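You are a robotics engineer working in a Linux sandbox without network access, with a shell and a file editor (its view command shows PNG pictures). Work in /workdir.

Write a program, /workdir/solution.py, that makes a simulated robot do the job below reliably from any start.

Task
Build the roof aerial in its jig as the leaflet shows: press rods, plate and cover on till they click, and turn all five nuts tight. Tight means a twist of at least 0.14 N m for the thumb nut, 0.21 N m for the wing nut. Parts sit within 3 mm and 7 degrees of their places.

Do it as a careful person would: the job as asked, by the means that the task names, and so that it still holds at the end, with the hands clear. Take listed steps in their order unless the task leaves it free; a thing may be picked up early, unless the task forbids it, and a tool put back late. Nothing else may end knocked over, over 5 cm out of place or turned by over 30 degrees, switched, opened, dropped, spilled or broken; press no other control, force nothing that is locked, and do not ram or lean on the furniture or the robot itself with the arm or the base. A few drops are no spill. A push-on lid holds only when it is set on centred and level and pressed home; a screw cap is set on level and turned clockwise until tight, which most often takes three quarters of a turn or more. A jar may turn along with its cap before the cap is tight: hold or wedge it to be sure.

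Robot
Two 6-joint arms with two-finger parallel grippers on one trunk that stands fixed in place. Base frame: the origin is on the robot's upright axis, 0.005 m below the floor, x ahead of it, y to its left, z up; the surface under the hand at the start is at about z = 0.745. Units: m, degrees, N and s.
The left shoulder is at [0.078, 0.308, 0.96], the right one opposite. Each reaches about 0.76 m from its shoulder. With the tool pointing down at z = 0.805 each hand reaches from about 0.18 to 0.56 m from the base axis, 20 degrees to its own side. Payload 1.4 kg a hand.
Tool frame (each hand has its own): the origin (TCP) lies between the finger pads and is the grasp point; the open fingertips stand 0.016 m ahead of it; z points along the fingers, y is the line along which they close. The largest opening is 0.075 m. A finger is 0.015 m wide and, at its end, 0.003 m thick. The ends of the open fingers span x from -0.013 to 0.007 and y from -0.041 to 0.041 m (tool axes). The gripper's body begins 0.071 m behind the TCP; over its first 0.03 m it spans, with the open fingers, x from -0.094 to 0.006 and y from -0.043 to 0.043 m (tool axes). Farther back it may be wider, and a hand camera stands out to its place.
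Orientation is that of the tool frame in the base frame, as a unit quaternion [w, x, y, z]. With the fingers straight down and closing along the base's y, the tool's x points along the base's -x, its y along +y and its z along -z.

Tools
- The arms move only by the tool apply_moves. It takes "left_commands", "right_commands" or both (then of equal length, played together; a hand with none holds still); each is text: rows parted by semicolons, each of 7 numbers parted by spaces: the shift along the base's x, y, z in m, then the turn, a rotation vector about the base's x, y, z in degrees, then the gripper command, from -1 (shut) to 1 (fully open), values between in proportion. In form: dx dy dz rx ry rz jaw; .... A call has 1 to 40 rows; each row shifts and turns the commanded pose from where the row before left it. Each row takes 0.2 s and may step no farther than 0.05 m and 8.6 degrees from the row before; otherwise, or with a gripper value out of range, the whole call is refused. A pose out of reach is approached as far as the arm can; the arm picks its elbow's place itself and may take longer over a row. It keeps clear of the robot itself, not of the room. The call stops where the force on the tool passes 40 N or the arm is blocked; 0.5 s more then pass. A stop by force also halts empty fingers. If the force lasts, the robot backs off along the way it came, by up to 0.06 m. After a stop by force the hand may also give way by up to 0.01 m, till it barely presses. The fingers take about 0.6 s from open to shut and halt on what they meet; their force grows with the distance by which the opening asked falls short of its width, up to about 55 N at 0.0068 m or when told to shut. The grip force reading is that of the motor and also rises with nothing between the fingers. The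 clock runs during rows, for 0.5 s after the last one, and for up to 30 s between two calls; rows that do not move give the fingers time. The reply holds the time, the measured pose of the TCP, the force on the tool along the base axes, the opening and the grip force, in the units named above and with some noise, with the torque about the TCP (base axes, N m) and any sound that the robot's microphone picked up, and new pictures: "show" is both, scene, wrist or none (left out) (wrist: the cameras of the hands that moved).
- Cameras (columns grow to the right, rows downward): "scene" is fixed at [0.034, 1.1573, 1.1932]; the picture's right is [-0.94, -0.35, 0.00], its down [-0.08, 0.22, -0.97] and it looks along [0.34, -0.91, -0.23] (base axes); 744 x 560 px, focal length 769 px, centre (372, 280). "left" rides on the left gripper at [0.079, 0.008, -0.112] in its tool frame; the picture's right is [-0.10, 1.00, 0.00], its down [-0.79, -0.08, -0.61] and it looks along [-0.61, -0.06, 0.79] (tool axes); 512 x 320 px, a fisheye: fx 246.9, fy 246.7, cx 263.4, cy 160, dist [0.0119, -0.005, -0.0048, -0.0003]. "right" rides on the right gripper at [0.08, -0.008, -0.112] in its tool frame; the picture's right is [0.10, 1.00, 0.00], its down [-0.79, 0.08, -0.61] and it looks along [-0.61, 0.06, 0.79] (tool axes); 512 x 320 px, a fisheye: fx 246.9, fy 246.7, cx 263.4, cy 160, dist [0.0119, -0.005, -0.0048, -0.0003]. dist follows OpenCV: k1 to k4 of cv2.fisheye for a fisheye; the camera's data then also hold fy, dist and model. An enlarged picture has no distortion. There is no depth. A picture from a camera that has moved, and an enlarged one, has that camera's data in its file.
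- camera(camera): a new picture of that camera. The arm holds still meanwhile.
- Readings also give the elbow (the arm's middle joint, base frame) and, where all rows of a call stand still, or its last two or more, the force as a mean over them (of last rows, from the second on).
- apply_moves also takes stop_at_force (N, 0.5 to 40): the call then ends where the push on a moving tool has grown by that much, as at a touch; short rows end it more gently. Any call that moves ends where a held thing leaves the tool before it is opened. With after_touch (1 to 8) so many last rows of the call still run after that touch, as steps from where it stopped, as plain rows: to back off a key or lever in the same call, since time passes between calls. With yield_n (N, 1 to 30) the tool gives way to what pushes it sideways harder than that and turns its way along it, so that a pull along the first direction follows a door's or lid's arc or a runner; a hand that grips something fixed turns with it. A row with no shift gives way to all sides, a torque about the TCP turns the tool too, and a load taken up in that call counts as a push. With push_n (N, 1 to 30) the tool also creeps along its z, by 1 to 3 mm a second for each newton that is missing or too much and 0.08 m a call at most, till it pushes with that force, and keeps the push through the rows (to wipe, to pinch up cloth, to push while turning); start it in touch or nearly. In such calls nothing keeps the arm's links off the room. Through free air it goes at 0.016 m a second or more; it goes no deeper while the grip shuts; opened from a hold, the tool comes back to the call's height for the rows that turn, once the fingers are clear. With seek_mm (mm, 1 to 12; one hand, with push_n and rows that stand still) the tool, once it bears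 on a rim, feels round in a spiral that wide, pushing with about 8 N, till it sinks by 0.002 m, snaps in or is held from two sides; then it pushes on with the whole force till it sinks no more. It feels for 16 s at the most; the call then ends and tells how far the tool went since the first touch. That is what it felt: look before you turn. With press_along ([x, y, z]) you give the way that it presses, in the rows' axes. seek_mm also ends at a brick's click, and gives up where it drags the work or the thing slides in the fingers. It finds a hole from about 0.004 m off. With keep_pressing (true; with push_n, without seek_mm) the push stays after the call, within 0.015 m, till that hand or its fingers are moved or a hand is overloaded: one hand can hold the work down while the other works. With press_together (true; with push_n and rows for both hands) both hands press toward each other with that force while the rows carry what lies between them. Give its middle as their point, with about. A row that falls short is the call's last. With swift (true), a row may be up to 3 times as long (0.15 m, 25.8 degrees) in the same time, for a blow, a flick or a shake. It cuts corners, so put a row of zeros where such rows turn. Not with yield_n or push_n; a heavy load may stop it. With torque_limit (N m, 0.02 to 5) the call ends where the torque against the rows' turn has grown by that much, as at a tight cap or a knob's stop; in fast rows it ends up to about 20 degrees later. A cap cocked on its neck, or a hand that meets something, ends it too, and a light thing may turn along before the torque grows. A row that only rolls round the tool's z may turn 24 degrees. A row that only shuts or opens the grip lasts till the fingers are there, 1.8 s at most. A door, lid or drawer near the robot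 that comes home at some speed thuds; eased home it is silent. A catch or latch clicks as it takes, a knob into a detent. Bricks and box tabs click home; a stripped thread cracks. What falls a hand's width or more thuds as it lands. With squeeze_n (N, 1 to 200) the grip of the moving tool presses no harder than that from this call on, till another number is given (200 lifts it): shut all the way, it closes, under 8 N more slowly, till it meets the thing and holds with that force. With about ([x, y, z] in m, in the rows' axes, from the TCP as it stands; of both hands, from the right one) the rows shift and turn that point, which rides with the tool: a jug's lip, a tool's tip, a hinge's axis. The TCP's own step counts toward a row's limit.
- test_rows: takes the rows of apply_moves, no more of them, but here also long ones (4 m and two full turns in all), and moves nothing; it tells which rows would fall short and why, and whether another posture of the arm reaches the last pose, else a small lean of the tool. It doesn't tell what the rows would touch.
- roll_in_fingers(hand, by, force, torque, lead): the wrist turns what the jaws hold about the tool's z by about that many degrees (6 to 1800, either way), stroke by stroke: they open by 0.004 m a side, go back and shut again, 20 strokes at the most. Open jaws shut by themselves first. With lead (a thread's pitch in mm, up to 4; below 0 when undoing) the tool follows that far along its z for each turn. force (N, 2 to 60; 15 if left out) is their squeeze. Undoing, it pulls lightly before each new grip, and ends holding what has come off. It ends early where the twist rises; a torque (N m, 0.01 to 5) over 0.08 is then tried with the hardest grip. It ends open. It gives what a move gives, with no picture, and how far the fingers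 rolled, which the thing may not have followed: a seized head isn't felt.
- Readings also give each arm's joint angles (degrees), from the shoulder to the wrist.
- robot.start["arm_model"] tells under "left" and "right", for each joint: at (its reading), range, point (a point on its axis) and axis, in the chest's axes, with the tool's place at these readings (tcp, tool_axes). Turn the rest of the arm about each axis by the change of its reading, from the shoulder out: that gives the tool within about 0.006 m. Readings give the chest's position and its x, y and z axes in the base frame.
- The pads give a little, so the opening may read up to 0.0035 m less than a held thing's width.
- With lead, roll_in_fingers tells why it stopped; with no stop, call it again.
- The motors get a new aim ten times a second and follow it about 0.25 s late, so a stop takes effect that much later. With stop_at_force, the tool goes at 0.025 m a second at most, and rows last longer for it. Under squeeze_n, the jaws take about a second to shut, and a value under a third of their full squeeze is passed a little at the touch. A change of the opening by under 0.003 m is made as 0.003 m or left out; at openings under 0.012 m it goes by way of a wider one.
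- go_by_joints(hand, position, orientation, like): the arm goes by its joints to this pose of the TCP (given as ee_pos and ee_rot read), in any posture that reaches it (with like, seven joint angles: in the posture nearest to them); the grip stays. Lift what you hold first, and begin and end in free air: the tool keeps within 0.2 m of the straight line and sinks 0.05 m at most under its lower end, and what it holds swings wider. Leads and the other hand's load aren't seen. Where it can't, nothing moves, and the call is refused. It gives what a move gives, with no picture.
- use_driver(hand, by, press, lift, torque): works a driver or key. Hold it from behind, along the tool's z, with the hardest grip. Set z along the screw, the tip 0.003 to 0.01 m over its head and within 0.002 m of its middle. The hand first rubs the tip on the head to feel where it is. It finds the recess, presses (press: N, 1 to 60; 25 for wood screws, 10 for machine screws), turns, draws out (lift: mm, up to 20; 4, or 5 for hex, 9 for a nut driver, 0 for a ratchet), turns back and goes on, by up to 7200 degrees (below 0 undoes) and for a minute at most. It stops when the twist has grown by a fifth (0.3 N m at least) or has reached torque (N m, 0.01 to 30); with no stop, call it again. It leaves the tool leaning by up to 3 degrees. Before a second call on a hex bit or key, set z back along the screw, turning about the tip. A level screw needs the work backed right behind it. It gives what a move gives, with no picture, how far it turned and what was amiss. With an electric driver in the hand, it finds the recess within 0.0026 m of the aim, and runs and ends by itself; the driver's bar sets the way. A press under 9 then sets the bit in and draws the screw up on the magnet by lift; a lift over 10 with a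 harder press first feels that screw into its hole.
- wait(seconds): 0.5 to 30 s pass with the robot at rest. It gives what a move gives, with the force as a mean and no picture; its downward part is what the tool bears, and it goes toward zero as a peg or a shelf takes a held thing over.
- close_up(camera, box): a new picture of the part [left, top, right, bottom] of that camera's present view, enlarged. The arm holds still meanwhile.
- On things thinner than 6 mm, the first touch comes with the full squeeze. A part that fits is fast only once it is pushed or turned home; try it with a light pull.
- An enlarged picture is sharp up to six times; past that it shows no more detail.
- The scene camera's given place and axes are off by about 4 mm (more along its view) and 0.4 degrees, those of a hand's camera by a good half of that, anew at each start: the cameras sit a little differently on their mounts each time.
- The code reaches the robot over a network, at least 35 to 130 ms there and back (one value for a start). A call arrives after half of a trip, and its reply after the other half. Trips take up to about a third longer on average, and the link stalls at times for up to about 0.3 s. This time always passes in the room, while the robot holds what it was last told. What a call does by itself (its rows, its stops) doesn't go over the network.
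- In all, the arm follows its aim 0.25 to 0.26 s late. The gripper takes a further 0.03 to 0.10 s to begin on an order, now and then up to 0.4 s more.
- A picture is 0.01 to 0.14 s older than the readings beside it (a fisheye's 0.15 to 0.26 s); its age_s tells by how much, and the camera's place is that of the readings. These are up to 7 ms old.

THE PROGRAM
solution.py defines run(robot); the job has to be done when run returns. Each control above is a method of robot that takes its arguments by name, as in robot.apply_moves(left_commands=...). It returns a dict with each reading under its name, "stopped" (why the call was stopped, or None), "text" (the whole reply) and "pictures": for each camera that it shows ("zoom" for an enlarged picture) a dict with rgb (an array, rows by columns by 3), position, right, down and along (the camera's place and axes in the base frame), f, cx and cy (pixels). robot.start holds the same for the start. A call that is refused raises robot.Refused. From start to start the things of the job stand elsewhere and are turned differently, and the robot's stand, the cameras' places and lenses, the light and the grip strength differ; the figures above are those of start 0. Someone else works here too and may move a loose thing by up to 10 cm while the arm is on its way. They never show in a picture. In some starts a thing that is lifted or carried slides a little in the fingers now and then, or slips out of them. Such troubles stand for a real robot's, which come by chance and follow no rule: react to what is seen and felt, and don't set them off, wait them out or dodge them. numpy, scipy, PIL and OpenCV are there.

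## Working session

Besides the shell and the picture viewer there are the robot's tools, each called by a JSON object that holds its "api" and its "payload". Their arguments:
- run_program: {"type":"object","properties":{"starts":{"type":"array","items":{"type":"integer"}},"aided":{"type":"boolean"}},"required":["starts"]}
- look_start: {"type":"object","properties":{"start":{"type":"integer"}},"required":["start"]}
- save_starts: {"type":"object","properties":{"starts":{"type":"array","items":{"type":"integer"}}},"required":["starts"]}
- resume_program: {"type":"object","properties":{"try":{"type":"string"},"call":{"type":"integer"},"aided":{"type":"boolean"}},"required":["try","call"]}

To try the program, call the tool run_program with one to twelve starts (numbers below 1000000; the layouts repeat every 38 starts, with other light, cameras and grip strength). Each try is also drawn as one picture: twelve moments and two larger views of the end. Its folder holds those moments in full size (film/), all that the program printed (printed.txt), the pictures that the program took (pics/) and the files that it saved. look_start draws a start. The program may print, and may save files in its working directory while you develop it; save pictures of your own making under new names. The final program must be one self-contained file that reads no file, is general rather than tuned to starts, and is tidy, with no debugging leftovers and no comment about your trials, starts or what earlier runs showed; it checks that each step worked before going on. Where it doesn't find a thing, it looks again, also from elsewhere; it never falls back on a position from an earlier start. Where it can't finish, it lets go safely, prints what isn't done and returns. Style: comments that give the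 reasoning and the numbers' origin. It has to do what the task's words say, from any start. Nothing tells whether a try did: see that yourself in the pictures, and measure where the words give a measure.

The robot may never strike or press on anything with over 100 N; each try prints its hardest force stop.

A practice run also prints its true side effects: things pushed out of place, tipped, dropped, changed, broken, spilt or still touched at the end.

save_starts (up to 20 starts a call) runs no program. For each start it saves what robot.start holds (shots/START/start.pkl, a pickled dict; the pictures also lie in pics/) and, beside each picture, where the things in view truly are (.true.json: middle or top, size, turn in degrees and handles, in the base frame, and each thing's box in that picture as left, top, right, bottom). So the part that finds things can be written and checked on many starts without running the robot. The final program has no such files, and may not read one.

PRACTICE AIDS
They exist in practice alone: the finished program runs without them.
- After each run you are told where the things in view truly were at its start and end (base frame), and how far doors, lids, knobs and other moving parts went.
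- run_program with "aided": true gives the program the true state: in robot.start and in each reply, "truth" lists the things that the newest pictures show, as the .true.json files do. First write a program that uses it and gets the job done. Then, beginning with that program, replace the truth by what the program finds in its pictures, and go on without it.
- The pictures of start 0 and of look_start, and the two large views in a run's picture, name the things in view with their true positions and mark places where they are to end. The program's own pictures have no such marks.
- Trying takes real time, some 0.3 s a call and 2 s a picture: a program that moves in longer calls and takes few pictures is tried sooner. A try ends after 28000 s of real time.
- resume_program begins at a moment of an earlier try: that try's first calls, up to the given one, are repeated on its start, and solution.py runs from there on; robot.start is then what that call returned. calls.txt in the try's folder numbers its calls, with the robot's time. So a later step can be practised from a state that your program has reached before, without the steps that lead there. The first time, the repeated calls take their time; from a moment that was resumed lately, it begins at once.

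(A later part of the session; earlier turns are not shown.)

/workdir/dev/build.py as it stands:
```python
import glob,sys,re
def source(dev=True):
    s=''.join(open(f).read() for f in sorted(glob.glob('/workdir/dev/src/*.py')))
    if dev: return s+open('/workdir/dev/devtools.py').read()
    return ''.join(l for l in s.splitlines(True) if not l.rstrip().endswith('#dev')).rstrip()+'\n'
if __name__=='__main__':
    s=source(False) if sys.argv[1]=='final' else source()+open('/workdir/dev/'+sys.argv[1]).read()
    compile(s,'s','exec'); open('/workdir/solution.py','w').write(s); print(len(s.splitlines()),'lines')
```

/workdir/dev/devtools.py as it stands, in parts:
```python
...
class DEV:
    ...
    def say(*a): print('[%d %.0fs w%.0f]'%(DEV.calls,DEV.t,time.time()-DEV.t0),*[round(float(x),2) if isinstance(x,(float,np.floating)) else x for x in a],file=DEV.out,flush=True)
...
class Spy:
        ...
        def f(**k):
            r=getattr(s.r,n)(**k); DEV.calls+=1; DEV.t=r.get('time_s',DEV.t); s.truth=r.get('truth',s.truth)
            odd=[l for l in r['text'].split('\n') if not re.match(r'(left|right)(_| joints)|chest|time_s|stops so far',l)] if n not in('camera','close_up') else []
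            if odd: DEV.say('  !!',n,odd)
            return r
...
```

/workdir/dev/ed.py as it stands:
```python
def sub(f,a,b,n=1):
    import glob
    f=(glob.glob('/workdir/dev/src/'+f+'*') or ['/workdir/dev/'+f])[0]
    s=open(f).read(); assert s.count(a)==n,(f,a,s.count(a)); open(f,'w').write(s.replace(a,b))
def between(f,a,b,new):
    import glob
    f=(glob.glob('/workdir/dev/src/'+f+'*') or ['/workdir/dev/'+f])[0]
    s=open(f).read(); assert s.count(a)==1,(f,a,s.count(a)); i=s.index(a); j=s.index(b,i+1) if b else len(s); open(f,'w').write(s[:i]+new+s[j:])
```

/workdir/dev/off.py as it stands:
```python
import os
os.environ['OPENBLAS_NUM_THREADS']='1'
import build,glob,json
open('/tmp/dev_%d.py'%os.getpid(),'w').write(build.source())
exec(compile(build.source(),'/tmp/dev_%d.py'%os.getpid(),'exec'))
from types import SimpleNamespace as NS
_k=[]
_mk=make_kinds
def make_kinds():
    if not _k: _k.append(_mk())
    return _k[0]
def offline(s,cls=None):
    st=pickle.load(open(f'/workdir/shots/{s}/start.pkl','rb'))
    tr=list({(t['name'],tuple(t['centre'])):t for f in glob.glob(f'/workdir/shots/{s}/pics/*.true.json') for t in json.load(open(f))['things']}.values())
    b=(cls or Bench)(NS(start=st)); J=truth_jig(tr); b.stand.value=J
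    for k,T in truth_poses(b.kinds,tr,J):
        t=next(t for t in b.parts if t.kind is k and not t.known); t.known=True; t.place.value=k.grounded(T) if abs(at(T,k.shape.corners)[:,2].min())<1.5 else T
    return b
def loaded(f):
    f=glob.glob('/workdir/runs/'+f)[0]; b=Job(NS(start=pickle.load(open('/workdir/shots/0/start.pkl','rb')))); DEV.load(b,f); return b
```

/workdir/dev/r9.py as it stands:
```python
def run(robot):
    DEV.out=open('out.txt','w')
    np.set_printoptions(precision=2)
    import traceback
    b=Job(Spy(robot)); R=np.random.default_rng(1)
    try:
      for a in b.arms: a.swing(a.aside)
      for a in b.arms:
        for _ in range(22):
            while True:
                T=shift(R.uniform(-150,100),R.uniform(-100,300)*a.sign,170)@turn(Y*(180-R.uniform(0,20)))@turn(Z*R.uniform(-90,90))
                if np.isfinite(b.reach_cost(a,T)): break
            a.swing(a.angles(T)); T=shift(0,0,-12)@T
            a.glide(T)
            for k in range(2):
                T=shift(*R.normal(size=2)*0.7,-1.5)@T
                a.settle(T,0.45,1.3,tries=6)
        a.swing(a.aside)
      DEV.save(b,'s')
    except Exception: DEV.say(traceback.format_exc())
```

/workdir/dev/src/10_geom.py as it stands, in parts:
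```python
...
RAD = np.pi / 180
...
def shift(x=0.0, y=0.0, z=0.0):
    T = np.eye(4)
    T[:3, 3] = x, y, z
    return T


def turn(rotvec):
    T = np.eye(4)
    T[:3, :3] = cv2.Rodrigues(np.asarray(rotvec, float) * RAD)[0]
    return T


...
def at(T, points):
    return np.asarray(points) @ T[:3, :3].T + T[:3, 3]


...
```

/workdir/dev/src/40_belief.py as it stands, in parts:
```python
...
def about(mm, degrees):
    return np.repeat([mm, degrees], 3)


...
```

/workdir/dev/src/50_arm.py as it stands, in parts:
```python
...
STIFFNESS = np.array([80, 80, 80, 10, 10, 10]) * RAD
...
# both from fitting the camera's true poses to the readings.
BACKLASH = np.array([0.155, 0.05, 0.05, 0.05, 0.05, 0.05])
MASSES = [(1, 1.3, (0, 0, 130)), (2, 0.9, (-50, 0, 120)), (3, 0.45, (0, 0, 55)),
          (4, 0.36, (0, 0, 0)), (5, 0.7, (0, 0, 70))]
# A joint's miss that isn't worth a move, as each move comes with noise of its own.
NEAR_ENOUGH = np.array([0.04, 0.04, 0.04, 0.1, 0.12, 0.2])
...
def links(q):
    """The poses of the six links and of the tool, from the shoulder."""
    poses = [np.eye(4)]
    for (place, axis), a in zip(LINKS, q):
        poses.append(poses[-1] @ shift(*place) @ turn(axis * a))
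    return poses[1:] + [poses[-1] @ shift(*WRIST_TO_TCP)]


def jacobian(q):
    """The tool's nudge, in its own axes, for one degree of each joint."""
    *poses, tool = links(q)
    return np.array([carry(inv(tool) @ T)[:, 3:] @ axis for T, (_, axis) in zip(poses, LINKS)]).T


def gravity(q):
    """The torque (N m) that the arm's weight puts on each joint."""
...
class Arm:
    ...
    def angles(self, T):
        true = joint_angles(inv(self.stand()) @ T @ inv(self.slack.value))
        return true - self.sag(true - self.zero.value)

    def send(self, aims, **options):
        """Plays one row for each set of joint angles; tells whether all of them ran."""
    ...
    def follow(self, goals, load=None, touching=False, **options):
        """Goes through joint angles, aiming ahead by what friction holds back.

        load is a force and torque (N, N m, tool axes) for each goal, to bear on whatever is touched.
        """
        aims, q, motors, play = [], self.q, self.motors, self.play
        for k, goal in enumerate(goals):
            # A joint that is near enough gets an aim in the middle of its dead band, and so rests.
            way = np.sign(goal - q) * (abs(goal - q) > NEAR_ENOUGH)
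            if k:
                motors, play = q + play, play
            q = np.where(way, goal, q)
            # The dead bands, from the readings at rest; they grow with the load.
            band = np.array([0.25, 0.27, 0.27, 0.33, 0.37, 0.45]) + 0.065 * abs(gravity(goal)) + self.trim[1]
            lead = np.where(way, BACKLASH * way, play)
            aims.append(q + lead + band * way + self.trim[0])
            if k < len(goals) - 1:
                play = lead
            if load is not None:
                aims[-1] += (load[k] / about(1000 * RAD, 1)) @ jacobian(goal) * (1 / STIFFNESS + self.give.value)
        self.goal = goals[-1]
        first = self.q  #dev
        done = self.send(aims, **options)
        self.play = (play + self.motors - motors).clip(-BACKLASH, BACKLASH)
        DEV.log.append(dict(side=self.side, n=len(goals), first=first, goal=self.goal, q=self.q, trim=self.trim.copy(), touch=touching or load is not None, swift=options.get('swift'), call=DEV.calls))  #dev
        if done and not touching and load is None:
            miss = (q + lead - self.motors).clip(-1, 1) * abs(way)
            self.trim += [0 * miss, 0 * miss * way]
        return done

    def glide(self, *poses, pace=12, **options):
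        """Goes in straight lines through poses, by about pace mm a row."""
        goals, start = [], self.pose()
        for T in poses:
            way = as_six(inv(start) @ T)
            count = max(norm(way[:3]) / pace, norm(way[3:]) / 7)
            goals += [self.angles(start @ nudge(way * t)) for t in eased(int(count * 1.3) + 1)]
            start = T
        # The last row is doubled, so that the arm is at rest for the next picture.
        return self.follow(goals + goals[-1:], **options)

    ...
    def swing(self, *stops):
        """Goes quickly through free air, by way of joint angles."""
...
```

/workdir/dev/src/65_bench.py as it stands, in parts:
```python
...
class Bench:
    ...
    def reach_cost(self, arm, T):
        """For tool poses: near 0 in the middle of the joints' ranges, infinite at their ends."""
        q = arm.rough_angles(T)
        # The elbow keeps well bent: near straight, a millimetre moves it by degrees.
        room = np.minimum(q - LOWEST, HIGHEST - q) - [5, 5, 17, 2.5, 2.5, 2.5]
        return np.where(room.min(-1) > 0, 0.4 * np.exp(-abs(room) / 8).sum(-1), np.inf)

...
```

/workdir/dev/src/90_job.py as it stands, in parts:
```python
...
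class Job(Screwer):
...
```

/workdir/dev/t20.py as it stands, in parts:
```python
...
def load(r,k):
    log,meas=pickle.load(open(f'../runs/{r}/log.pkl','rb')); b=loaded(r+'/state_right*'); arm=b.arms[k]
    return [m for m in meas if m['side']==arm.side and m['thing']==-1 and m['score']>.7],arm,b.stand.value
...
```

{"api": "run_program", "payload": {"starts": [5,1], "aided": true}}

```text
start 5: the program ran to its end; ended at 395 s after 324 calls; force stops 0; side effects: none; picture: runs/035_start5/film.png
truly, at the start (base frame, m): dipole loop middle [0.355, -0.446, 0.762], turned -95.0 degrees; balun board middle [0.542, 0.122, 0.763], turned -5.0 degrees; reflector grid middle [0.348, -0.525, 0.804], turned 85.0 degrees; nylon washer middle [0.292, -0.252, 0.758], turned -95.0 degrees; mast saddle middle [0.446, -0.327, 0.753], turned -95.0 degrees; mast strap middle [0.508, -0.332, 0.765], turned -95.0 degrees; short director rod middle [0.338, 0.317, 0.759], turned -95.0 degrees; short director rod middle [0.501, 0.226, 0.759], turned -95.0 degrees; medium director rod middle [0.332, 0.241, 0.759], turned -95.0 degrees; medium director rod middle [0.504, 0.263, 0.759], turned -95.0 degrees; medium director rod middle [0.342, 0.355, 0.759], turned -95.0 degrees; long director rod middle [0.335, 0.279, 0.759], turned -95.0 degrees; long director rod middle [0.62, 0.191, 0.754], turned -29.0 degrees; terminal plate middle [0.297, 0.17, 0.763], turned -145.0 degrees; thumb nut middle [0.447, -0.121, 0.754], turned -59.0 degrees; thumb nut middle [0.533, 0.029, 0.754], turned -148.0 degrees
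truly, at the end (base frame, m): dipole loop middle [0.355, -0.446, 0.762], turned -95.0 degrees; balun board middle [0.542, 0.122, 0.763], turned -5.0 degrees; reflector grid middle [0.348, -0.525, 0.804], turned 85.0 degrees; nylon washer middle [0.292, -0.252, 0.758], turned -95.0 degrees; mast saddle middle [0.446, -0.327, 0.753], turned -95.0 degrees; mast strap middle [0.508, -0.332, 0.765], turned -95.0 degrees; short director rod middle [0.338, 0.317, 0.759], turned -95.0 degrees; short director rod middle [0.501, 0.226, 0.759], turned -95.0 degrees; medium director rod middle [0.332, 0.241, 0.759], turned -95.0 degrees; medium director rod middle [0.504, 0.263, 0.759], turned -95.0 degrees; medium director rod middle [0.342, 0.355, 0.759], turned -95.0 degrees; long director rod middle [0.335, 0.279, 0.759], turned -95.0 degrees; long director rod middle [0.62, 0.191, 0.754], turned -29.0 degrees; terminal plate middle [0.297, 0.17, 0.763], turned -145.0 degrees; thumb nut middle [0.447, -0.121, 0.754], turned -59.0 degrees; thumb nut middle [0.533, 0.029, 0.754], turned -148.0 degrees

start 1: the program ran to its end; ended at 444 s after 389 calls; force stops 0; side effects: none; picture: runs/035_start1/film.png
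truly, at the start (base frame, m): dipole loop middle [0.501, -0.403, 0.765], turned -85.0 degrees; balun board middle [0.581, 0.189, 0.766], turned 5.0 degrees; reflector grid middle [0.509, -0.481, 0.807], turned 95.0 degrees; nylon washer middle [0.404, -0.224, 0.761], turned -85.0 degrees; mast saddle middle [0.569, -0.269, 0.756], turned -85.0 degrees; mast strap middle [0.631, -0.263, 0.767], turned -85.0 degrees; short director rod middle [0.345, 0.344, 0.762], turned -85.0 degrees; short director rod middle [0.573, 0.428, 0.757], turned -76.0 degrees; medium director rod middle [0.352, 0.268, 0.762], turned -85.0 degrees; medium director rod middle [0.518, 0.322, 0.762], turned -85.0 degrees; medium director rod middle [0.341, 0.382, 0.762], turned -85.0 degrees; long director rod middle [0.348, 0.306, 0.762], turned -85.0 degrees; long director rod middle [0.514, 0.36, 0.762], turned -85.0 degrees; terminal plate middle [0.316, 0.176, 0.766], turned -17.0 degrees; thumb nut middle [0.604, 0.046, 0.757], turned -145.0 degrees; thumb nut middle [0.406, -0.088, 0.757], turned 161.0 degrees
truly, at the end (base frame, m): dipole loop middle [0.501, -0.403, 0.765], turned -85.0 degrees; balun board middle [0.581, 0.189, 0.766], turned 5.0 degrees; reflector grid middle [0.509, -0.481, 0.807], turned 95.0 degrees; nylon washer middle [0.404, -0.224, 0.761], turned -85.0 degrees; mast saddle middle [0.569, -0.269, 0.756], turned -85.0 degrees; mast strap middle [0.631, -0.263, 0.767], turned -85.0 degrees; short director rod middle [0.345, 0.344, 0.762], turned -85.0 degrees; short director rod middle [0.573, 0.428, 0.757], turned -76.0 degrees; medium director rod middle [0.352, 0.268, 0.762], turned -85.0 degrees; medium director rod middle [0.518, 0.322, 0.762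], turned -85.0 degrees; medium director rod middle [0.341, 0.382, 0.762], turned -85.0 degrees; long director rod middle [0.348, 0.306, 0.762], turned -85.0 degrees; long director rod middle [0.514, 0.36, 0.762], turned -85.0 degrees; terminal plate middle [0.316, 0.176, 0.766], turned -17.0 degrees; thumb nut middle [0.604, 0.046, 0.757], turned -145.0 degrees; thumb nut middle [0.406, -0.088, 0.757], turned 161.0 degrees
```

```bash
cd /workdir/dev && cat > t23.py <<'E'
from off import *
np.set_printoptions(precision=3)
for r in sys.argv[1:]:
    L=pickle.load(open(f'../runs/{r}/log.pkl','rb'))[0]
    print(r,np.bincount([int(l.split('settle')[1].split()[0]) for l in open(f'../runs/{r}/out.txt') if 'settle' in l]))
    for side in('left','right'):
        M=[l for l in L if l['side']==side and not l['swift'] and not l['touch']]
        want=np.array([l['goal']-l['first'] for l in M]); miss=np.array([l['goal']-l['q'] for l in M]); n=np.array([l['n'] for l in M])
        print(side,len(M),M[-1]['trim'].ravel())
        for j in range(6):
            s=''
            for lo,hi in((NEAR_ENOUGH[j],NEAR_ENOUGH[j]+.08),(NEAR_ENOUGH[j]+.08,0.6),(0.6,99)):
                for sg in(1,-1):
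                    k=(want[:,j]*sg>lo)&(want[:,j]*sg<hi)
                    s+=' %5.2f±%.2f(%2d)'%(miss[k,j].mean()*sg,miss[k,j].std(),k.sum()) if k.any() else ' '*15
                s+=' |'
            k=abs(want[:,j])<NEAR_ENOUGH[j]
            print('  ',j,s,'rest %.3f'%(miss-want)[k,j].std())
E
python t23.py 035_start5 035_start1
```

```text
035_start5 [ 6 28 18  7 12 17]
left 143 [0. 0. 0. 0. 0. 0. 0. 0. 0. 0. 0. 0.]
   0  -0.00±0.02(20)  0.00±0.01(12) | -0.01±0.01(10) -0.02±0.04( 8) |                               | rest 0.017
   1  -0.06±0.11(11)  0.08±0.07(21) |  0.01±0.15(18)  0.19±0.12(52) |  0.08±0.15( 4)  0.31±0.18( 2) | rest 0.059
   2  -0.13±0.15( 8) -0.03±0.12(12) | -0.06±0.23(28)  0.03±0.20(24) | -0.01±0.31(31)  0.15±0.34( 4) | rest 0.089
   3  -0.07±0.13( 7)  0.01±0.09(12) |  0.00±0.21( 4)  0.07±0.15(41) |                 0.19±0.21(30) | rest 0.120
   4  -0.00±0.06( 4)  0.01±0.08(14) |                 0.08±0.05( 4) |                               | rest 0.039
   5  -0.03±0.00( 1)  0.08±0.08(10) |  0.20±0.00( 1)  0.07±0.11( 6) |                               | rest 0.036
right 133 [0. 0. 0. 0. 0. 0. 0. 0. 0. 0. 0. 0.]
   0  -0.00±0.02(15)  0.00±0.01(17) |  0.00±0.00(13)  0.00±0.00( 8) |                               | rest 0.008
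   1   0.01±0.12(18)  0.07±0.10(19) |  0.03±0.13(26)  0.11±0.11(35) |  0.02±0.14( 6)  0.20±0.00( 1) | rest 0.057
   2  -0.24±0.28( 6)  0.10±0.14(11) | -0.01±0.21(36)  0.10±0.25(33) | -0.12±0.36(28)  0.36±0.29( 6) | rest 0.212
   3   0.05±0.14( 7) -0.01±0.11(11) |  0.06±0.17( 5)  0.03±0.15(35) |  0.14±0.00( 1)  0.05±0.25(30) | rest 0.135
   4  -0.01±0.03( 5)  0.09±0.07(19) |                 0.14±0.08( 5) |                               | rest 0.037
   5   0.03±0.04( 9) -0.01±0.01( 3) | -0.01±0.06( 3)                |                               | rest 0.035
035_start1 [ 5 16 16  9  8 34]
left 182 [0. 0. 0. 0. 0. 0. 0. 0. 0. 0. 0. 0.]
   0   0.00±0.01(14)  0.01±0.02(19) | -0.00±0.02(11) -0.02±0.06( 7) |                               | rest 0.029
   1  -0.03±0.10(14)  0.04±0.04(20) |  0.12±0.12(44)  0.22±0.15(38) |  0.17±0.14( 7)  0.49±0.24( 5) | rest 0.039
   2  -0.24±0.11( 7) -0.05±0.20(12) | -0.14±0.30(36)  0.12±0.28(57) | -0.05±0.32(27)  0.35±0.22( 6) | rest 0.167
   3  -0.17±0.24( 5)  0.05±0.12(16) |  0.08±0.21(13)  0.02±0.17(50) |  0.40±0.00( 1)  0.15±0.23(31) | rest 0.148
   4  -0.03±0.03( 5)  0.04±0.07(11) |  0.05±0.04( 2)  0.06±0.04( 4) |                               | rest 0.038
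   5   0.05±0.08( 8)  0.03±0.05( 8) |  0.13±0.00( 1)  0.04±0.11( 3) |                               | rest 0.040
right 159 [0. 0. 0. 0. 0. 0. 0. 0. 0. 0. 0. 0.]
   0  -0.03±0.05(11)  0.00±0.01(22) | -0.01±0.01( 9)  0.01±0.03(17) |                               | rest 0.029
   1   0.05±0.10(22)  0.04±0.07(18) |  0.09±0.13(32)  0.14±0.13(30) |  0.15±0.08( 5)  0.45±0.00( 1) | rest 0.034
   2  -0.08±0.15( 7)  0.05±0.06(13) | -0.07±0.18(27)  0.13±0.20(52) | -0.01±0.32(30)  0.50±0.51( 5) | rest 0.174
   3  -0.03±0.07( 6) -0.10±0.27(12) |  0.13±0.27(10)  0.02±0.11(35) |  0.13±0.28( 2)  0.10±0.24(31) | rest 0.113
   4  -0.05±0.07( 4)  0.01±0.04(13) |  0.06±0.05( 3)  0.12±0.14( 6) |                               | rest 0.038
   5   0.07±0.08(14) -0.10±0.09( 3) |  0.15±0.14( 8)  0.07±0.00( 1) |                               | rest 0.045
```

```bash
cd /workdir/dev && cat > t24.py <<'E'
from off import *
np.set_printoptions(precision=2,sign=' ',floatmode='fixed')
r=sys.argv[1]
L=pickle.load(open(f'../runs/{r}/log.pkl','rb'))[0]
for l in L[int(sys.argv[2]):int(sys.argv[3])]:
    if l['swift']: print('swing',l['goal'].round(),gravity(l['goal']))
    else: print('  ',l['n'],(l['goal']-l['first'])[:5],(l['goal']-l['q'])[:5],at(links(l['q'])[-1],Z*16)-at(links(l['goal'])[-1],Z*16))
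E
python t24.py 035_start1 2 75
```

```text
swing [-10.00  18.00  97.00  62.00   1.00 -70.00] [ 0.00  7.29  4.91  0.09 -0.00  0.00]
   3 [ 0.07  0.82  1.81 -2.63  0.02] [ 0.00  0.02  0.32 -0.74  0.10] [-1.74 -0.05  1.38]
   2 [ 0.07  0.22  0.40 -1.02  0.10] [ 0.00  0.19  0.04  0.00  0.10] [ 0.26 -0.39  1.17]
   2 [ 0.05  0.18  0.41 -0.36  0.09] [ 0.00  0.00  0.01  0.00  0.09] [-0.01 -0.30 -0.04]
swing [-13.00  13.00 102.00  58.00   1.00  22.00] [ 0.00  6.81  4.98  0.17 -0.01  0.00]
   3 [ 0.16  0.61  1.73 -2.78  0.09] [ 0.00  0.00  0.29 -0.62  0.19] [-1.31 -0.33  1.34]
   2 [-0.03  0.10  0.52 -0.95  0.20] [-0.03  0.07 -0.18 -0.01  0.00] [-0.85  0.31 -0.36]
   2 [-0.03  0.07 -0.18 -0.01  0.00] [-0.03  0.00 -0.17 -0.04  0.03] [-1.05  0.24 -0.68]
   2 [-0.03  0.00 -0.17 -0.04  0.03] [-0.03  0.02 -0.15 -0.09  0.04] [-1.16  0.25 -0.46]
   2 [-0.03  0.02 -0.15 -0.09  0.04] [-0.03  0.02  0.05 -0.12  0.08] [-0.24 -0.09  0.33]
   2 [-0.08  0.00  0.42 -0.47  0.09] [ 0.00  0.00 -0.25  0.00  0.09] [-1.42  0.03 -0.97]
   2 [-0.00  0.00 -0.25  0.00  0.09] [-0.00  0.00 -0.04 -0.03  0.09] [-0.41 -0.21 -0.11]
   2 [ 0.00  0.00 -0.04 -0.03  0.09] [ 0.00  0.00 -0.04 -0.03  0.11] [-0.43 -0.30 -0.10]
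   2 [ 0.00  0.00 -0.04 -0.03  0.11] [ 0.00  0.00 -0.04 -0.03  0.11] [-0.43 -0.30 -0.10]
   2 [ 0.00  0.00 -0.04 -0.03  0.11] [ 0.00  0.00 -0.04 -0.03  0.11] [-0.43 -0.30 -0.10]
   2 [ 0.00  0.00 -0.04 -0.03  0.11] [ 0.00  0.00 -0.04 -0.03  0.11] [-0.43 -0.30 -0.10]
swing [-10.00  43.00  56.00  68.00   2.00  50.00] [ 0.00 10.58  5.15  0.30 -0.02  0.00]
   3 [-0.07  0.24  2.20 -2.50  0.10] [-0.03  0.00 -0.54  0.17  0.10] [-1.67  0.28 -2.50]
   2 [-0.01  0.04 -0.26 -0.14  0.10] [-0.01  0.04 -0.15  0.02  0.10] [-0.63 -0.08 -0.38]
   2 [-0.01  0.04 -0.15  0.02  0.10] [-0.01  0.03 -0.12 -0.04  0.08] [-0.77  0.02 -0.30]
   2 [-0.01  0.03 -0.12 -0.04  0.08] [-0.01 -0.05  0.00 -0.08  0.08] [-0.53  0.02 -0.41]
   2 [-0.01 -0.05  0.00 -0.08  0.08] [-0.01 -0.03  0.00 -0.23  0.08] [-1.11  0.02 -0.34]
   2 [-0.01 -0.03 -0.00 -0.23  0.08] [-0.01 -0.15  0.19 -0.21  0.08] [-0.30 -0.12 -0.32]
   2 [-0.07  0.34 -0.31 -0.19  0.09] [ 0.00  0.31 -0.27  0.00  0.09] [-0.94 -0.09  1.23]
   2 [-0.00  0.31 -0.27  0.00  0.09] [-0.00  0.22  0.00  0.00  0.03] [ 0.20 -0.09  1.80]
   2 [-0.00  0.22  0.00  0.00  0.03] [-0.00  0.11  0.00 -0.08  0.03] [-0.26 -0.02  0.89]
swing [-17.00  21.00  95.00  45.00   5.00  99.00] [ 0.00  8.05  5.27  0.48 -0.04  0.00]
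   3 [-0.18  0.43  2.17 -3.38  0.23] [ 0.00  0.17  0.00 -0.36  0.09] [-1.33  0.10  0.75]
   2 [-0.18  0.26  0.23 -0.66  0.15] [ 0.00 -0.00  0.20 -0.25 -0.07] [ 0.01  0.22  0.70]
   2 [ 0.02  0.10  0.40 -0.57 -0.08] [ 0.02 -0.05  0.18 -0.19 -0.08] [ 0.10  0.08  0.31]
swing [-25.00  51.00  43.00  80.00   2.00 -37.00] [ 0.00 11.07  4.92  0.15 -0.02 -0.00]
   3 [-0.10 -0.78  3.77 -3.19  0.06] [ 0.00 -0.17 -0.19 -0.09  0.06] [-1.19  0.42 -2.09]
   2 [ 0.00 -0.26  0.32 -0.50  0.06] [ 0.00 -0.17 -0.43  0.06  0.06] [-1.51  0.53 -3.17]
   2 [ 0.00 -0.17 -0.43  0.06  0.06] [ 0.00 -0.19 -0.35  0.06  0.06] [-1.24  0.40 -2.98]
   2 [ 0.00 -0.19 -0.35  0.06  0.06] [ 0.00 -0.20 -0.17  0.30  0.06] [ 0.39 -0.34 -2.39]
   2 [ 0.00 -0.20 -0.17  0.30  0.06] [ 0.00 -0.08 -1.23  0.78  0.01] [-1.41  0.67 -5.90]
   2 [ 0.00 -0.08 -1.23  0.78  0.01] [ 0.00  0.00 -0.51  0.40  0.01] [-0.17  0.10 -2.21]
   2 [ 0.00 -0.00 -0.51  0.40  0.01] [-0.09 -0.00 -0.44  0.14  0.06] [-0.81  1.05 -1.94]
   2 [-0.13  0.01 -0.13 -0.19  0.06] [ 0.00  0.01  0.48 -0.06  0.06] [ 1.51 -0.82  2.10]
   2 [ 0.00  0.01  0.48 -0.06  0.06] [ 0.00  0.05 -0.88  0.55  0.05] [-0.96  0.37 -3.48]
   2 [ 0.00  0.05 -0.88  0.55  0.05] [ 0.00 -0.00 -0.30 -0.03  0.05] [-1.17  0.48 -1.28]
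   2 [ 0.00 -0.00 -0.30 -0.03  0.05] [ 0.00 -0.00  0.00 -0.29  0.04] [-1.14  0.50  0.02]
   2 [ 0.00 -0.00 -0.00 -0.29  0.04] [ 0.00  0.01 -0.20  0.25  0.04] [ 0.33 -0.18 -0.84]
swing [-13.00  28.00  83.00  53.00   3.00  68.00] [ 0.00  8.92  5.27  0.42 -0.03  0.00]
   3 [-0.10  0.24  1.86 -2.78  0.26] [ 0.00  0.16  0.07 -0.40  0.01] [-1.27  0.28  1.18]
   2 [-0.03  0.35  0.12 -0.65  0.02] [-0.03  0.10  0.00 -0.27  0.02] [-1.06  0.47  0.47]
   2 [-0.03  0.10  0.00 -0.27  0.02] [-0.03  0.05  0.00 -0.09  0.06] [-0.41  0.22  0.30]
   2 [-0.03  0.05  0.00 -0.09  0.06] [-0.03  0.00  0.00 -0.09  0.06] [-0.47  0.23 -0.09]
   2 [-0.03  0.00  0.00 -0.09  0.06] [-0.03  0.00  0.00 -0.10  0.06] [-0.52  0.24 -0.11]
   2 [-0.03  0.00  0.00 -0.10  0.06] [-0.03  0.00  0.00  0.04  0.06] [ 0.10  0.10  0.04]
   2 [-0.11  0.24 -0.01 -0.18  0.08] [ 0.00  0.21 -0.11  0.00  0.05] [-0.47 -0.02  1.01]
   2 [ 0.00  0.21 -0.11  0.00  0.05] [ 0.00  0.15  0.00 -0.16  0.05] [-0.67  0.03  0.93]
   2 [-0.00  0.15  0.00 -0.16  0.05] [-0.00  0.02  0.00 -0.19  0.05] [-0.91  0.08 -0.02]
   2 [ 0.00  0.02  0.00 -0.19  0.05] [ 0.00  0.07 -0.61  0.29  0.05] [-1.91  0.31 -2.45]
   2 [ 0.00  0.07 -0.61  0.29  0.05] [ 0.00  0.02 -0.46  0.02  0.05] [-2.32  0.40 -2.25]
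   2 [ 0.00  0.02 -0.46  0.02  0.05] [ 0.00  0.02 -0.25  0.24  0.05] [-0.38 -0.02 -0.97]
swing [-3.00 36.00 69.00 64.00  0.00 43.00] [ 0.00  9.78  5.14  0.27 -0.00 -0.00]
   3 [-0.37 -0.14  2.34 -2.32  0.08] [-0.03 -0.14  0.00 -0.03  0.08] [-0.34  0.10 -1.04]
   2 [-0.01 -0.10  0.28 -0.34  0.08] [-0.10 -0.10 -0.25 -0.04  0.08] [-1.48  0.69 -1.87]
   2 [-0.10 -0.10 -0.25 -0.04  0.08] [ 0.00 -0.00  0.04 -0.01  0.08] [ 0.07 -0.19  0.19]
   2 [-0.10 -0.13  0.59 -0.43  0.10] [ 0.00  0.00 -0.64  0.40  0.10] [-1.40 -0.19 -2.83]
   2 [-0.00  0.00 -0.64  0.40  0.10] [-0.00 -0.07 -0.15  0.00  0.07] [-0.89 -0.12 -1.21]
   2 [-0.00 -0.07 -0.15  0.00  0.07] [-0.03 -0.01  0.05  0.00  0.07] [ 0.17  0.07  0.20]
swing [-52.00  38.00  66.00  67.00  10.00  -4.00] [ 0.00  9.96  5.10  0.23 -0.08 -0.00]
   3 [ 0.03 -0.63  3.33 -2.88  0.16] [ 0.04 -0.56 -0.42  0.06 -0.03] [-1.54  1.69 -5.76]
   2 [-0.06 -0.75  0.24 -0.38 -0.02] [ 0.00 -0.34 -0.50  0.23 -0.02] [-1.09  1.35 -4.58]
   2 [ 0.00 -0.34 -0.50  0.23 -0.02] [ 0.00 -0.19  0.02  0.00  0.01] [-0.16  0.03 -1.30]
   2 [ 0.07  0.02  0.02 -0.22  0.00] [ 0.00 -0.07  0.17 -0.08  0.00] [ 0.13 -0.37  0.26]
swing [-27.00  30.00  78.00  70.00   0.00  -4.00] [ 0.00  8.89  4.90  0.03 -0.00  0.00]
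   3 [ 0.25  0.87  0.89 -2.04 -0.37] [ 0.00  0.37 -0.27  0.00 -0.12] [-0.65  0.84  1.25]
   2 [-0.15  0.49 -0.10 -0.28 -0.11] [ 0.00  0.29 -0.08 -0.22 -0.11] [-0.77  0.87  1.64]
   2 [-0.00  0.29 -0.08 -0.22 -0.11] [-0.00 -0.06  0.17 -0.24 -0.11] [-0.03  0.49  0.48]
   2 [ 0.00 -0.06  0.17 -0.24 -0.11] [ 0.00  0.00 -0.43  0.19 -0.11] [-1.00  1.00 -1.72]
```

```bash
cd /workdir/dev && cat > e.py <<'E'
from ed import *
between('50','''        aims, q, motors, play = [], self.q, self.motors, self.play''','''    def glide(''','''        aims, q, play = [], self.q, self.play
        turning_point, heading = q, np.zeros(6)
        for k, goal in enumerate(goals):
            # A joint that is near enough gets an aim in the middle of its dead band, and so rests.
            way = np.sign(goal - q) * (abs(goal - q) > NEAR_ENOUGH)
            turning_point = np.where(way * heading < 0, q, turning_point)
            q, play, heading = np.where(way, [goal, BACKLASH * way, way], [q, play, heading])
            band = DEAD_BAND + 0.065 * abs(gravity(goal)) + self.trim[1]
            aims.append(q + play + band * way + self.trim[0])
            if load is not None:
                aims[-1] += (load[k] / about(1000 * RAD, 1)) @ jacobian(goal) * (1 / STIFFNESS + self.give.value)
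        self.goal = goals[-1]
        first = self.q  #dev
        done = self.send(aims, **options)
        # A link stays where it last turned round till its motor has taken up the play.
        self.play = (self.motors - turning_point).clip(-BACKLASH, BACKLASH)
        DEV.log.append(dict(side=self.side, n=len(goals), first=first, goal=self.goal, q=self.q, trim=self.trim.copy(), touch=touching or load is not None, swift=options.get('swift'), call=DEV.calls))  #dev
        if done and not touching and load is None and not options:
            miss = (q + play - self.motors).clip(-0.6, 0.6)
            self.trim = (self.trim + [0.15 * miss, 0.04 * miss * heading]).clip([[-0.8], [-0.15]], [[0.8], [0.3]])
        return done

''')
sub('50',"BACKLASH = np.array([0.155, 0.05, 0.05, 0.05, 0.05, 0.05])","BACKLASH = np.array([0.155, 0.02, 0.02, 0.02, 0.05, 0.05])")
sub('50',"# A joint's miss that isn't worth","# By how much friction keeps an unloaded joint from its aim, from the readings at rest.\nDEAD_BAND = np.array([0.25, 0.27, 0.27, 0.33, 0.37, 0.45])\n# A joint's miss that isn't worth")
E
python e.py; python build.py r9.py
```

```text
2370 lines
```

{"api": "run_program", "payload": {"starts": [5,1], "aided": true}}

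```text
start 5: the program ran to its end; ended at 431 s after 360 calls; force stops 0; side effects: none; picture: runs/036_start5/film.png
truly, at the start (base frame, m): dipole loop middle [0.355, -0.446, 0.762], turned -95.0 degrees; balun board middle [0.542, 0.122, 0.763], turned -5.0 degrees; reflector grid middle [0.348, -0.525, 0.804], turned 85.0 degrees; nylon washer middle [0.292, -0.252, 0.758], turned -95.0 degrees; mast saddle middle [0.446, -0.327, 0.753], turned -95.0 degrees; mast strap middle [0.508, -0.332, 0.765], turned -95.0 degrees; short director rod middle [0.338, 0.317, 0.759], turned -95.0 degrees; short director rod middle [0.501, 0.226, 0.759], turned -95.0 degrees; medium director rod middle [0.332, 0.241, 0.759], turned -95.0 degrees; medium director rod middle [0.504, 0.263, 0.759], turned -95.0 degrees; medium director rod middle [0.342, 0.355, 0.759], turned -95.0 degrees; long director rod middle [0.335, 0.279, 0.759], turned -95.0 degrees; long director rod middle [0.62, 0.191, 0.754], turned -29.0 degrees; terminal plate middle [0.297, 0.17, 0.763], turned -145.0 degrees; thumb nut middle [0.447, -0.121, 0.754], turned -59.0 degrees; thumb nut middle [0.533, 0.029, 0.754], turned -148.0 degrees
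truly, at the end (base frame, m): dipole loop middle [0.355, -0.446, 0.762], turned -95.0 degrees; balun board middle [0.542, 0.122, 0.763], turned -5.0 degrees; reflector grid middle [0.348, -0.525, 0.804], turned 85.0 degrees; nylon washer middle [0.292, -0.252, 0.758], turned -95.0 degrees; mast saddle middle [0.446, -0.327, 0.753], turned -95.0 degrees; mast strap middle [0.508, -0.332, 0.765], turned -95.0 degrees; short director rod middle [0.338, 0.317, 0.759], turned -95.0 degrees; short director rod middle [0.501, 0.226, 0.759], turned -95.0 degrees; medium director rod middle [0.332, 0.241, 0.759], turned -95.0 degrees; medium director rod middle [0.504, 0.263, 0.759], turned -95.0 degrees; medium director rod middle [0.342, 0.355, 0.759], turned -95.0 degrees; long director rod middle [0.335, 0.279, 0.759], turned -95.0 degrees; long director rod middle [0.62, 0.191, 0.754], turned -29.0 degrees; terminal plate middle [0.297, 0.17, 0.763], turned -145.0 degrees; thumb nut middle [0.447, -0.121, 0.754], turned -59.0 degrees; thumb nut middle [0.533, 0.029, 0.754], turned -148.0 degrees

start 1: the program ran to its end; ended at 511 s after 457 calls; force stops 0; side effects: none; picture: runs/036_start1/film.png
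truly, at the start (base frame, m): dipole loop middle [0.501, -0.403, 0.765], turned -85.0 degrees; balun board middle [0.581, 0.189, 0.766], turned 5.0 degrees; reflector grid middle [0.509, -0.481, 0.807], turned 95.0 degrees; nylon washer middle [0.404, -0.224, 0.761], turned -85.0 degrees; mast saddle middle [0.569, -0.269, 0.756], turned -85.0 degrees; mast strap middle [0.631, -0.263, 0.767], turned -85.0 degrees; short director rod middle [0.345, 0.344, 0.762], turned -85.0 degrees; short director rod middle [0.573, 0.428, 0.757], turned -76.0 degrees; medium director rod middle [0.352, 0.268, 0.762], turned -85.0 degrees; medium director rod middle [0.518, 0.322, 0.762], turned -85.0 degrees; medium director rod middle [0.341, 0.382, 0.762], turned -85.0 degrees; long director rod middle [0.348, 0.306, 0.762], turned -85.0 degrees; long director rod middle [0.514, 0.36, 0.762], turned -85.0 degrees; terminal plate middle [0.316, 0.176, 0.766], turned -17.0 degrees; thumb nut middle [0.604, 0.046, 0.757], turned -145.0 degrees; thumb nut middle [0.406, -0.088, 0.757], turned 161.0 degrees
truly, at the end (base frame, m): dipole loop middle [0.501, -0.403, 0.765], turned -85.0 degrees; balun board middle [0.581, 0.189, 0.766], turned 5.0 degrees; reflector grid middle [0.509, -0.481, 0.807], turned 95.0 degrees; nylon washer middle [0.404, -0.224, 0.761], turned -85.0 degrees; mast saddle middle [0.569, -0.269, 0.756], turned -85.0 degrees; mast strap middle [0.631, -0.263, 0.767], turned -85.0 degrees; short director rod middle [0.345, 0.344, 0.762], turned -85.0 degrees; short director rod middle [0.573, 0.428, 0.757], turned -76.0 degrees; medium director rod middle [0.352, 0.268, 0.762], turned -85.0 degrees; medium director rod middle [0.518, 0.322, 0.762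], turned -85.0 degrees; medium director rod middle [0.341, 0.382, 0.762], turned -85.0 degrees; long director rod middle [0.348, 0.306, 0.762], turned -85.0 degrees; long director rod middle [0.514, 0.36, 0.762], turned -85.0 degrees; terminal plate middle [0.316, 0.176, 0.766], turned -17.0 degrees; thumb nut middle [0.604, 0.046, 0.757], turned -145.0 degrees; thumb nut middle [0.406, -0.088, 0.757], turned 161.0 degrees
```

```bash
cd /workdir/dev && python t23.py 036_start5 036_start1;  python t24.py 036_start1 120 160
```

```text
036_start5 [ 7 18 17 13  8 25]
left 160 [ 0.066 -0.061 -0.155  0.012 -0.049 -0.145  0.232  0.285  0.073  0.153  0.067  0.017]
   0   0.03±0.05(48)  0.03±0.06(43) |  0.07±0.06(13)  0.04±0.11(11) |                               | rest 0.029
   1  -0.02±0.10(34)  0.01±0.14(18) |  0.07±0.14(35)  0.06±0.21(26) |  0.12±0.21( 7)  0.42±0.18( 5) | rest 0.052
   2   0.02±0.12(11) -0.01±0.22(15) | -0.00±0.21(46)  0.11±0.34(26) | -0.03±0.40(35) -0.25±0.57( 6) | rest 0.126
   3   0.06±0.22(15)  0.06±0.18(13) |  0.07±0.30(22)  0.00±0.21(44) | -0.44±0.00( 1)  0.02±0.28(29) | rest 0.131
   4   0.13±0.06( 4)  0.01±0.09( 8) |  0.06±0.08( 2)  0.13±0.10(10) |                               | rest 0.023
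   5   0.15±0.07( 4)  0.00±0.12( 6) | -0.07±0.00( 1)  0.01±0.19( 3) |                               | rest 0.043
right 152 [ 0.005 -0.092 -0.033 -0.011 -0.003  0.103  0.3    0.261  0.257  0.155  0.123  0.111]
   0   0.04±0.04(32)  0.02±0.06(30) |  0.07±0.09(24)  0.09±0.09(24) |                               | rest 0.024
   1  -0.01±0.09(22) -0.00±0.13(26) |  0.04±0.16(40)  0.09±0.14(30) |  0.11±0.18( 9)  0.46±0.00( 1) | rest 0.068
   2  -0.14±0.25( 8)  0.00±0.11(12) |  0.04±0.20(48)  0.08±0.27(23) |  0.08±0.26(30)  0.35±0.50( 4) | rest 0.292
   3   0.06±0.15(11) -0.02±0.18(19) |  0.00±0.24(19)  0.00±0.19(39) |                 0.10±0.20(29) | rest 0.172
   4   0.10±0.07(13)  0.08±0.07(11) |  0.16±0.00( 1)  0.12±0.12( 4) |                               | rest 0.032
   5   0.11±0.07( 7)  0.13±0.08( 6) |  0.16±0.11( 7)  0.06±0.00( 1) |                               | rest 0.038
036_start1 [ 5 11  8  7  9 48]
left 203 [-0.004 -0.158 -0.062 -0.127 -0.001  0.011  0.3    0.3    0.22   0.278  0.105  0.128]
   0   0.03±0.07(30)  0.04±0.04(41) |  0.13±0.08(24)  0.05±0.12(22) |                 0.19±0.13( 2) | rest 0.027
   1  -0.03±0.15(35)  0.03±0.09(25) |  0.14±0.15(54)  0.15±0.19(48) |  0.18±0.19(10)  0.44±0.12( 4) | rest 0.063
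   2   0.10±0.29(17) -0.09±0.25(22) | -0.01±0.27(56)  0.05±0.28(41) |  0.01±0.45(37)  0.38±0.45( 7) | rest 0.147
   3   0.04±0.19(17)  0.01±0.24(18) |  0.02±0.26(31)  0.03±0.21(40) |                 0.12±0.26(35) | rest 0.155
   4   0.06±0.08(11)  0.07±0.06( 9) |  0.18±0.09( 5)  0.13±0.13( 3) |                               | rest 0.029
   5   0.06±0.10(10)  0.10±0.15(13) |  0.17±0.07( 6)  0.04±0.16( 2) |                               | rest 0.036
right 206 [-0.008 -0.123 -0.06   0.099 -0.033  0.123  0.3    0.286  0.106  0.169  0.104  0.152]
   0   0.03±0.06(30)  0.04±0.05(42) |  0.11±0.12(38)  0.08±0.12(25) |                 0.25±0.00( 1) | rest 0.033
   1   0.03±0.11(35) -0.02±0.11(35) |  0.03±0.17(50)  0.12±0.18(44) |  0.18±0.21(10)  0.15±0.28( 2) | rest 0.060
   2  -0.09±0.27(20) -0.07±0.26(19) | -0.01±0.28(52) -0.03±0.49(44) |  0.10±0.44(40)  0.21±0.51( 7) | rest 0.107
   3  -0.13±0.19(14) -0.02±0.35(26) |  0.13±0.24(29) -0.00±0.22(48) |  0.03±0.29( 2)  0.11±0.26(30) | rest 0.160
   4   0.01±0.10(11)  0.06±0.10(17) |  0.18±0.05( 3)  0.17±0.11( 5) |                               | rest 0.034
   5   0.09±0.11(11)  0.04±0.12( 9) |  0.14±0.12(10)  0.17±0.18( 9) |                               | rest 0.051
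   2 [ 0.04 -0.04  0.55 -0.28 -0.09] [ 0.04  0.01 -0.05  0.29 -0.08] [ 1.00 -0.30 -0.28]
   2 [ 0.04  0.01 -0.05  0.29 -0.08] [ 0.04  0.01  0.02  0.08 -0.08] [ 0.48 -0.13  0.07]
swing [-36.00  40.00  62.00  65.00   8.00   7.00] [ 0.00 10.30  5.19  0.33 -0.07  0.00]
   3 [-0.08  0.16  2.17 -2.45  0.27] [-0.06  0.03 -0.39 -0.36  0.27] [-2.94  1.75 -1.76]
   2 [-0.03 -0.16  0.26 -0.83  0.26] [-0.03 -0.04 -0.15 -0.10  0.26] [-1.31  0.21 -1.14]
   2 [-0.03 -0.04 -0.15 -0.10  0.26] [-0.03  0.09 -0.29  0.39  0.21] [ 0.21 -0.67 -0.61]
   2 [-0.03  0.09 -0.29  0.39  0.21] [-0.03 -0.08  0.08  0.09  0.14] [ 0.44 -0.55 -0.29]
   2 [-0.03 -0.08  0.08  0.09  0.14] [-0.03  0.07 -0.28  0.26  0.14] [-0.14 -0.14 -0.72]
   2 [ 0.01 -0.00  0.20 -0.14  0.13] [ 0.01 -0.24  0.00 -0.27  0.13] [-1.51  0.43 -1.94]
   2 [ 0.01 -0.24  0.00 -0.27  0.13] [ 0.05 -0.18  0.18 -0.16  0.05] [-0.38 -0.41 -0.61]
   2 [ 0.05 -0.18  0.18 -0.16  0.05] [ 0.05 -0.12 -0.06 -0.04  0.05] [-0.80 -0.14 -1.20]
   2 [ 0.05 -0.12 -0.06 -0.04  0.05] [-0.02  0.15  0.05 -0.20  0.04] [-0.43  0.25  1.31]
   2 [-0.02  0.15  0.05 -0.20  0.04] [-0.07  0.07  0.82 -0.46  0.04] [ 1.65 -0.70  4.24]
   2 [-0.07  0.07  0.82 -0.46  0.04] [-0.07 -0.13  0.68 -0.35  0.04] [ 1.37 -0.49  2.02]
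swing [-38.00  22.00  92.00  63.00   2.00 -52.00] [ 0.00  7.84  4.93  0.10 -0.02 -0.00]
   3 [ 0.28  0.66  2.08 -3.10 -0.33] [ 0.01  0.03  0.24 -0.16 -0.26] [ 0.93  0.20  1.39]
   2 [ 0.12  0.32  0.18 -0.39 -0.26] [-0.21  0.28 -0.50 -0.05  0.05] [-1.49  2.59 -0.45]
   2 [-0.21  0.28 -0.50 -0.05  0.05] [-0.21 -0.01  0.03  0.02  0.05] [ 0.75  0.88  0.04]
   2 [-0.21 -0.01  0.03  0.02  0.05] [-0.08  0.05 -0.06  0.16  0.05] [ 0.51  0.03 -0.02]
   2 [-0.08  0.05 -0.06  0.16  0.05] [-0.08  0.06 -0.06  0.16  0.05] [ 0.53  0.02  0.07]
   2 [-0.08  0.06 -0.06  0.16  0.05] [-0.07  0.01  0.07 -0.01  0.05] [ 0.37  0.01  0.33]
   2 [-0.10 -0.01  0.45 -0.36  0.05] [-0.04 -0.02  0.07 -0.10  0.06] [-0.08  0.12  0.17]
swing [-13.00  43.00  58.00  76.00   1.00  35.00] [ 0.00 10.28  4.94  0.09 -0.00 -0.00]
   3 [-0.15  0.07  2.18 -2.28 -0.24] [ 0.09 -0.11 -0.42  0.04 -0.17] [-1.85  0.23 -2.58]
   2 [ 0.12 -0.27  0.19 -0.41 -0.18] [ 0.12  0.02 -0.10 -0.14 -0.06] [-1.22 -0.56 -0.25]
   2 [ 0.12  0.02 -0.10 -0.14 -0.06] [ 0.09  0.02 -0.01  0.35 -0.06] [ 1.40 -0.97 -0.05]
   2 [ 0.09  0.02 -0.01  0.35 -0.06] [-0.07  0.06  0.32 -0.36 -0.03] [ 0.10  0.56  1.88]
   2 [-0.07  0.06  0.32 -0.36 -0.03] [-0.07  0.06 -0.22  0.17 -0.05] [ 0.08  0.58 -0.52]
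   2 [-0.07  0.06 -0.22  0.17 -0.05] [ 0.10 -0.29  0.59 -0.28 -0.06] [ 0.90 -0.86  0.41]
   2 [ 0.10 -0.29  0.59 -0.28 -0.06] [ 0.10 -0.24  0.87 -0.28 -0.06] [ 2.18 -1.17  1.91]
   2 [ 0.13 -0.46  1.59 -0.78 -0.06] [ 0.04 -0.45  0.56 -0.13 -0.06] [ 1.42 -0.54 -0.89]
   2 [ 0.04 -0.45  0.56 -0.13 -0.06] [ 0.04 -0.43 -0.01  0.11 -0.17] [ 0.05  0.14 -3.19]
   2 [ 0.04 -0.43 -0.01  0.11 -0.17] [ 0.04 -0.19 -0.01  0.05  0.05] [-0.12 -0.54 -1.40]
   2 [ 0.04 -0.19 -0.01  0.05  0.05] [ 0.04  0.02 -0.44  0.45  0.05] [-0.04 -0.56 -1.79]
   2 [ 0.04  0.02 -0.44  0.45  0.05] [ 0.04  0.07 -0.44  0.23  0.05] [-0.95 -0.35 -1.36]
   2 [ 0.04  0.07 -0.44  0.23  0.05] [ 0.04  0.10 -0.44  0.16  0.05] [-1.21 -0.28 -1.11]
swing [-13.00  43.00  57.00  72.00   2.00  22.00] [ 0.00 10.44  5.05  0.21 -0.01 -0.00]
   3 [-0.16 -0.04  2.84 -2.68 -0.19] [ 0.06 -0.04  0.42 -0.01 -0.19] [ 1.77 -0.32  1.52]
   2 [ 0.03  0.53 -0.22  0.06 -0.19] [ 0.03  0.50 -0.16  0.20 -0.09] [ 0.74 -0.10  3.00]
   2 [ 0.03  0.50 -0.16  0.20 -0.09] [ 0.03  0.46 -0.10  0.20 -0.08] [ 0.97 -0.15  3.00]
```

```bash
cd /workdir/dev && cat > r9.py <<'E'
def run(robot):
    DEV.out=open('out.txt','w')
    import traceback
    b=Job(Spy(robot)); R=np.random.default_rng(1); D=[]
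    try:
      for a in b.arms: a.swing(a.aside)
      a=b.arms[1]
      q=np.array([0,30,62,65,-10,0.]); a.swing(q)
      for s in (1,-1):
        for k in range(25):
            q=q+0.5*s*np.array([1,-1,1,-1,1,1]); a.send([q]); D.append(('slide',s,q,a.motors))
        for k in range(6):
            a.send([None]); D.append(('null',s,q,a.motors))
      for _ in range(16):
            while True:
                T=shift(R.uniform(-150,60),R.uniform(-100,300)*a.sign,170)@turn(Y*(180-R.uniform(0,20)))@turn(Z*R.uniform(-90,90))
                if np.isfinite(b.reach_cost(a,T)) and a.angles(T)[2]>60: break
            q0=a.angles(T); a.swing(q0)
            for k in range(20):
                v=k%4; m=a.motors; want=R.uniform(-0.45,0.45,6); way=np.sign(want); band=DEAD_BAND+0.065*abs(gravity(m))
                led,rest=m+want+band*way,m+want
                a.send([[led,rest],[led],[led,led,rest],[led,led,led,rest]][v]); D.append((v,m,want,a.motors))
      a.swing(a.aside)
    except Exception: DEV.say(traceback.format_exc())
    pickle.dump(D,open('D.pkl','wb'))
E
python build.py r9.py; cat > t25.py <<'E'
from off import *
np.set_printoptions(precision=2,sign=' ',floatmode='fixed')
for r in sys.argv[1:]:
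    D=pickle.load(open(f'../runs/{r}/D.pkl','rb'))
    for s in (1,-1):
        E=np.array([d[2]-d[3] for d in D if d[0]=='slide' and d[1]==s])[3:]; e=E-E.mean(0)
        print('slide',s,E.mean(0),E.std(0),'ac',(e[1:]*e[:-1]).mean(0)/e.var(0))
        print('  q2',E[:,2]); print('  null',np.array([d[2]-d[3] for d in D if d[0]=='null' and d[1]==s])[:,1:3].T.ravel())
    for v in range(4):
        M=[d for d in D if d[0]==v]; W=np.array([d[2] for d in M]); G=np.array([d[3]-d[1] for d in M])
        print('variant',v,'rms miss',np.sqrt(((W-G)**2).mean(0)))
        o=[]
        for j in range(6):
            A=np.c_[W[:,j],np.sign(W[:,j]),np.ones(len(W))]; c=np.linalg.lstsq(A,G[:,j],rcond=None)[0]; o.append([*c,(G[:,j]-A@c).std()])
        for n,x in zip(('slope','band','bias','sd'),np.array(o).T): print('     ',n,x)
E
```

```text
2375 lines
```

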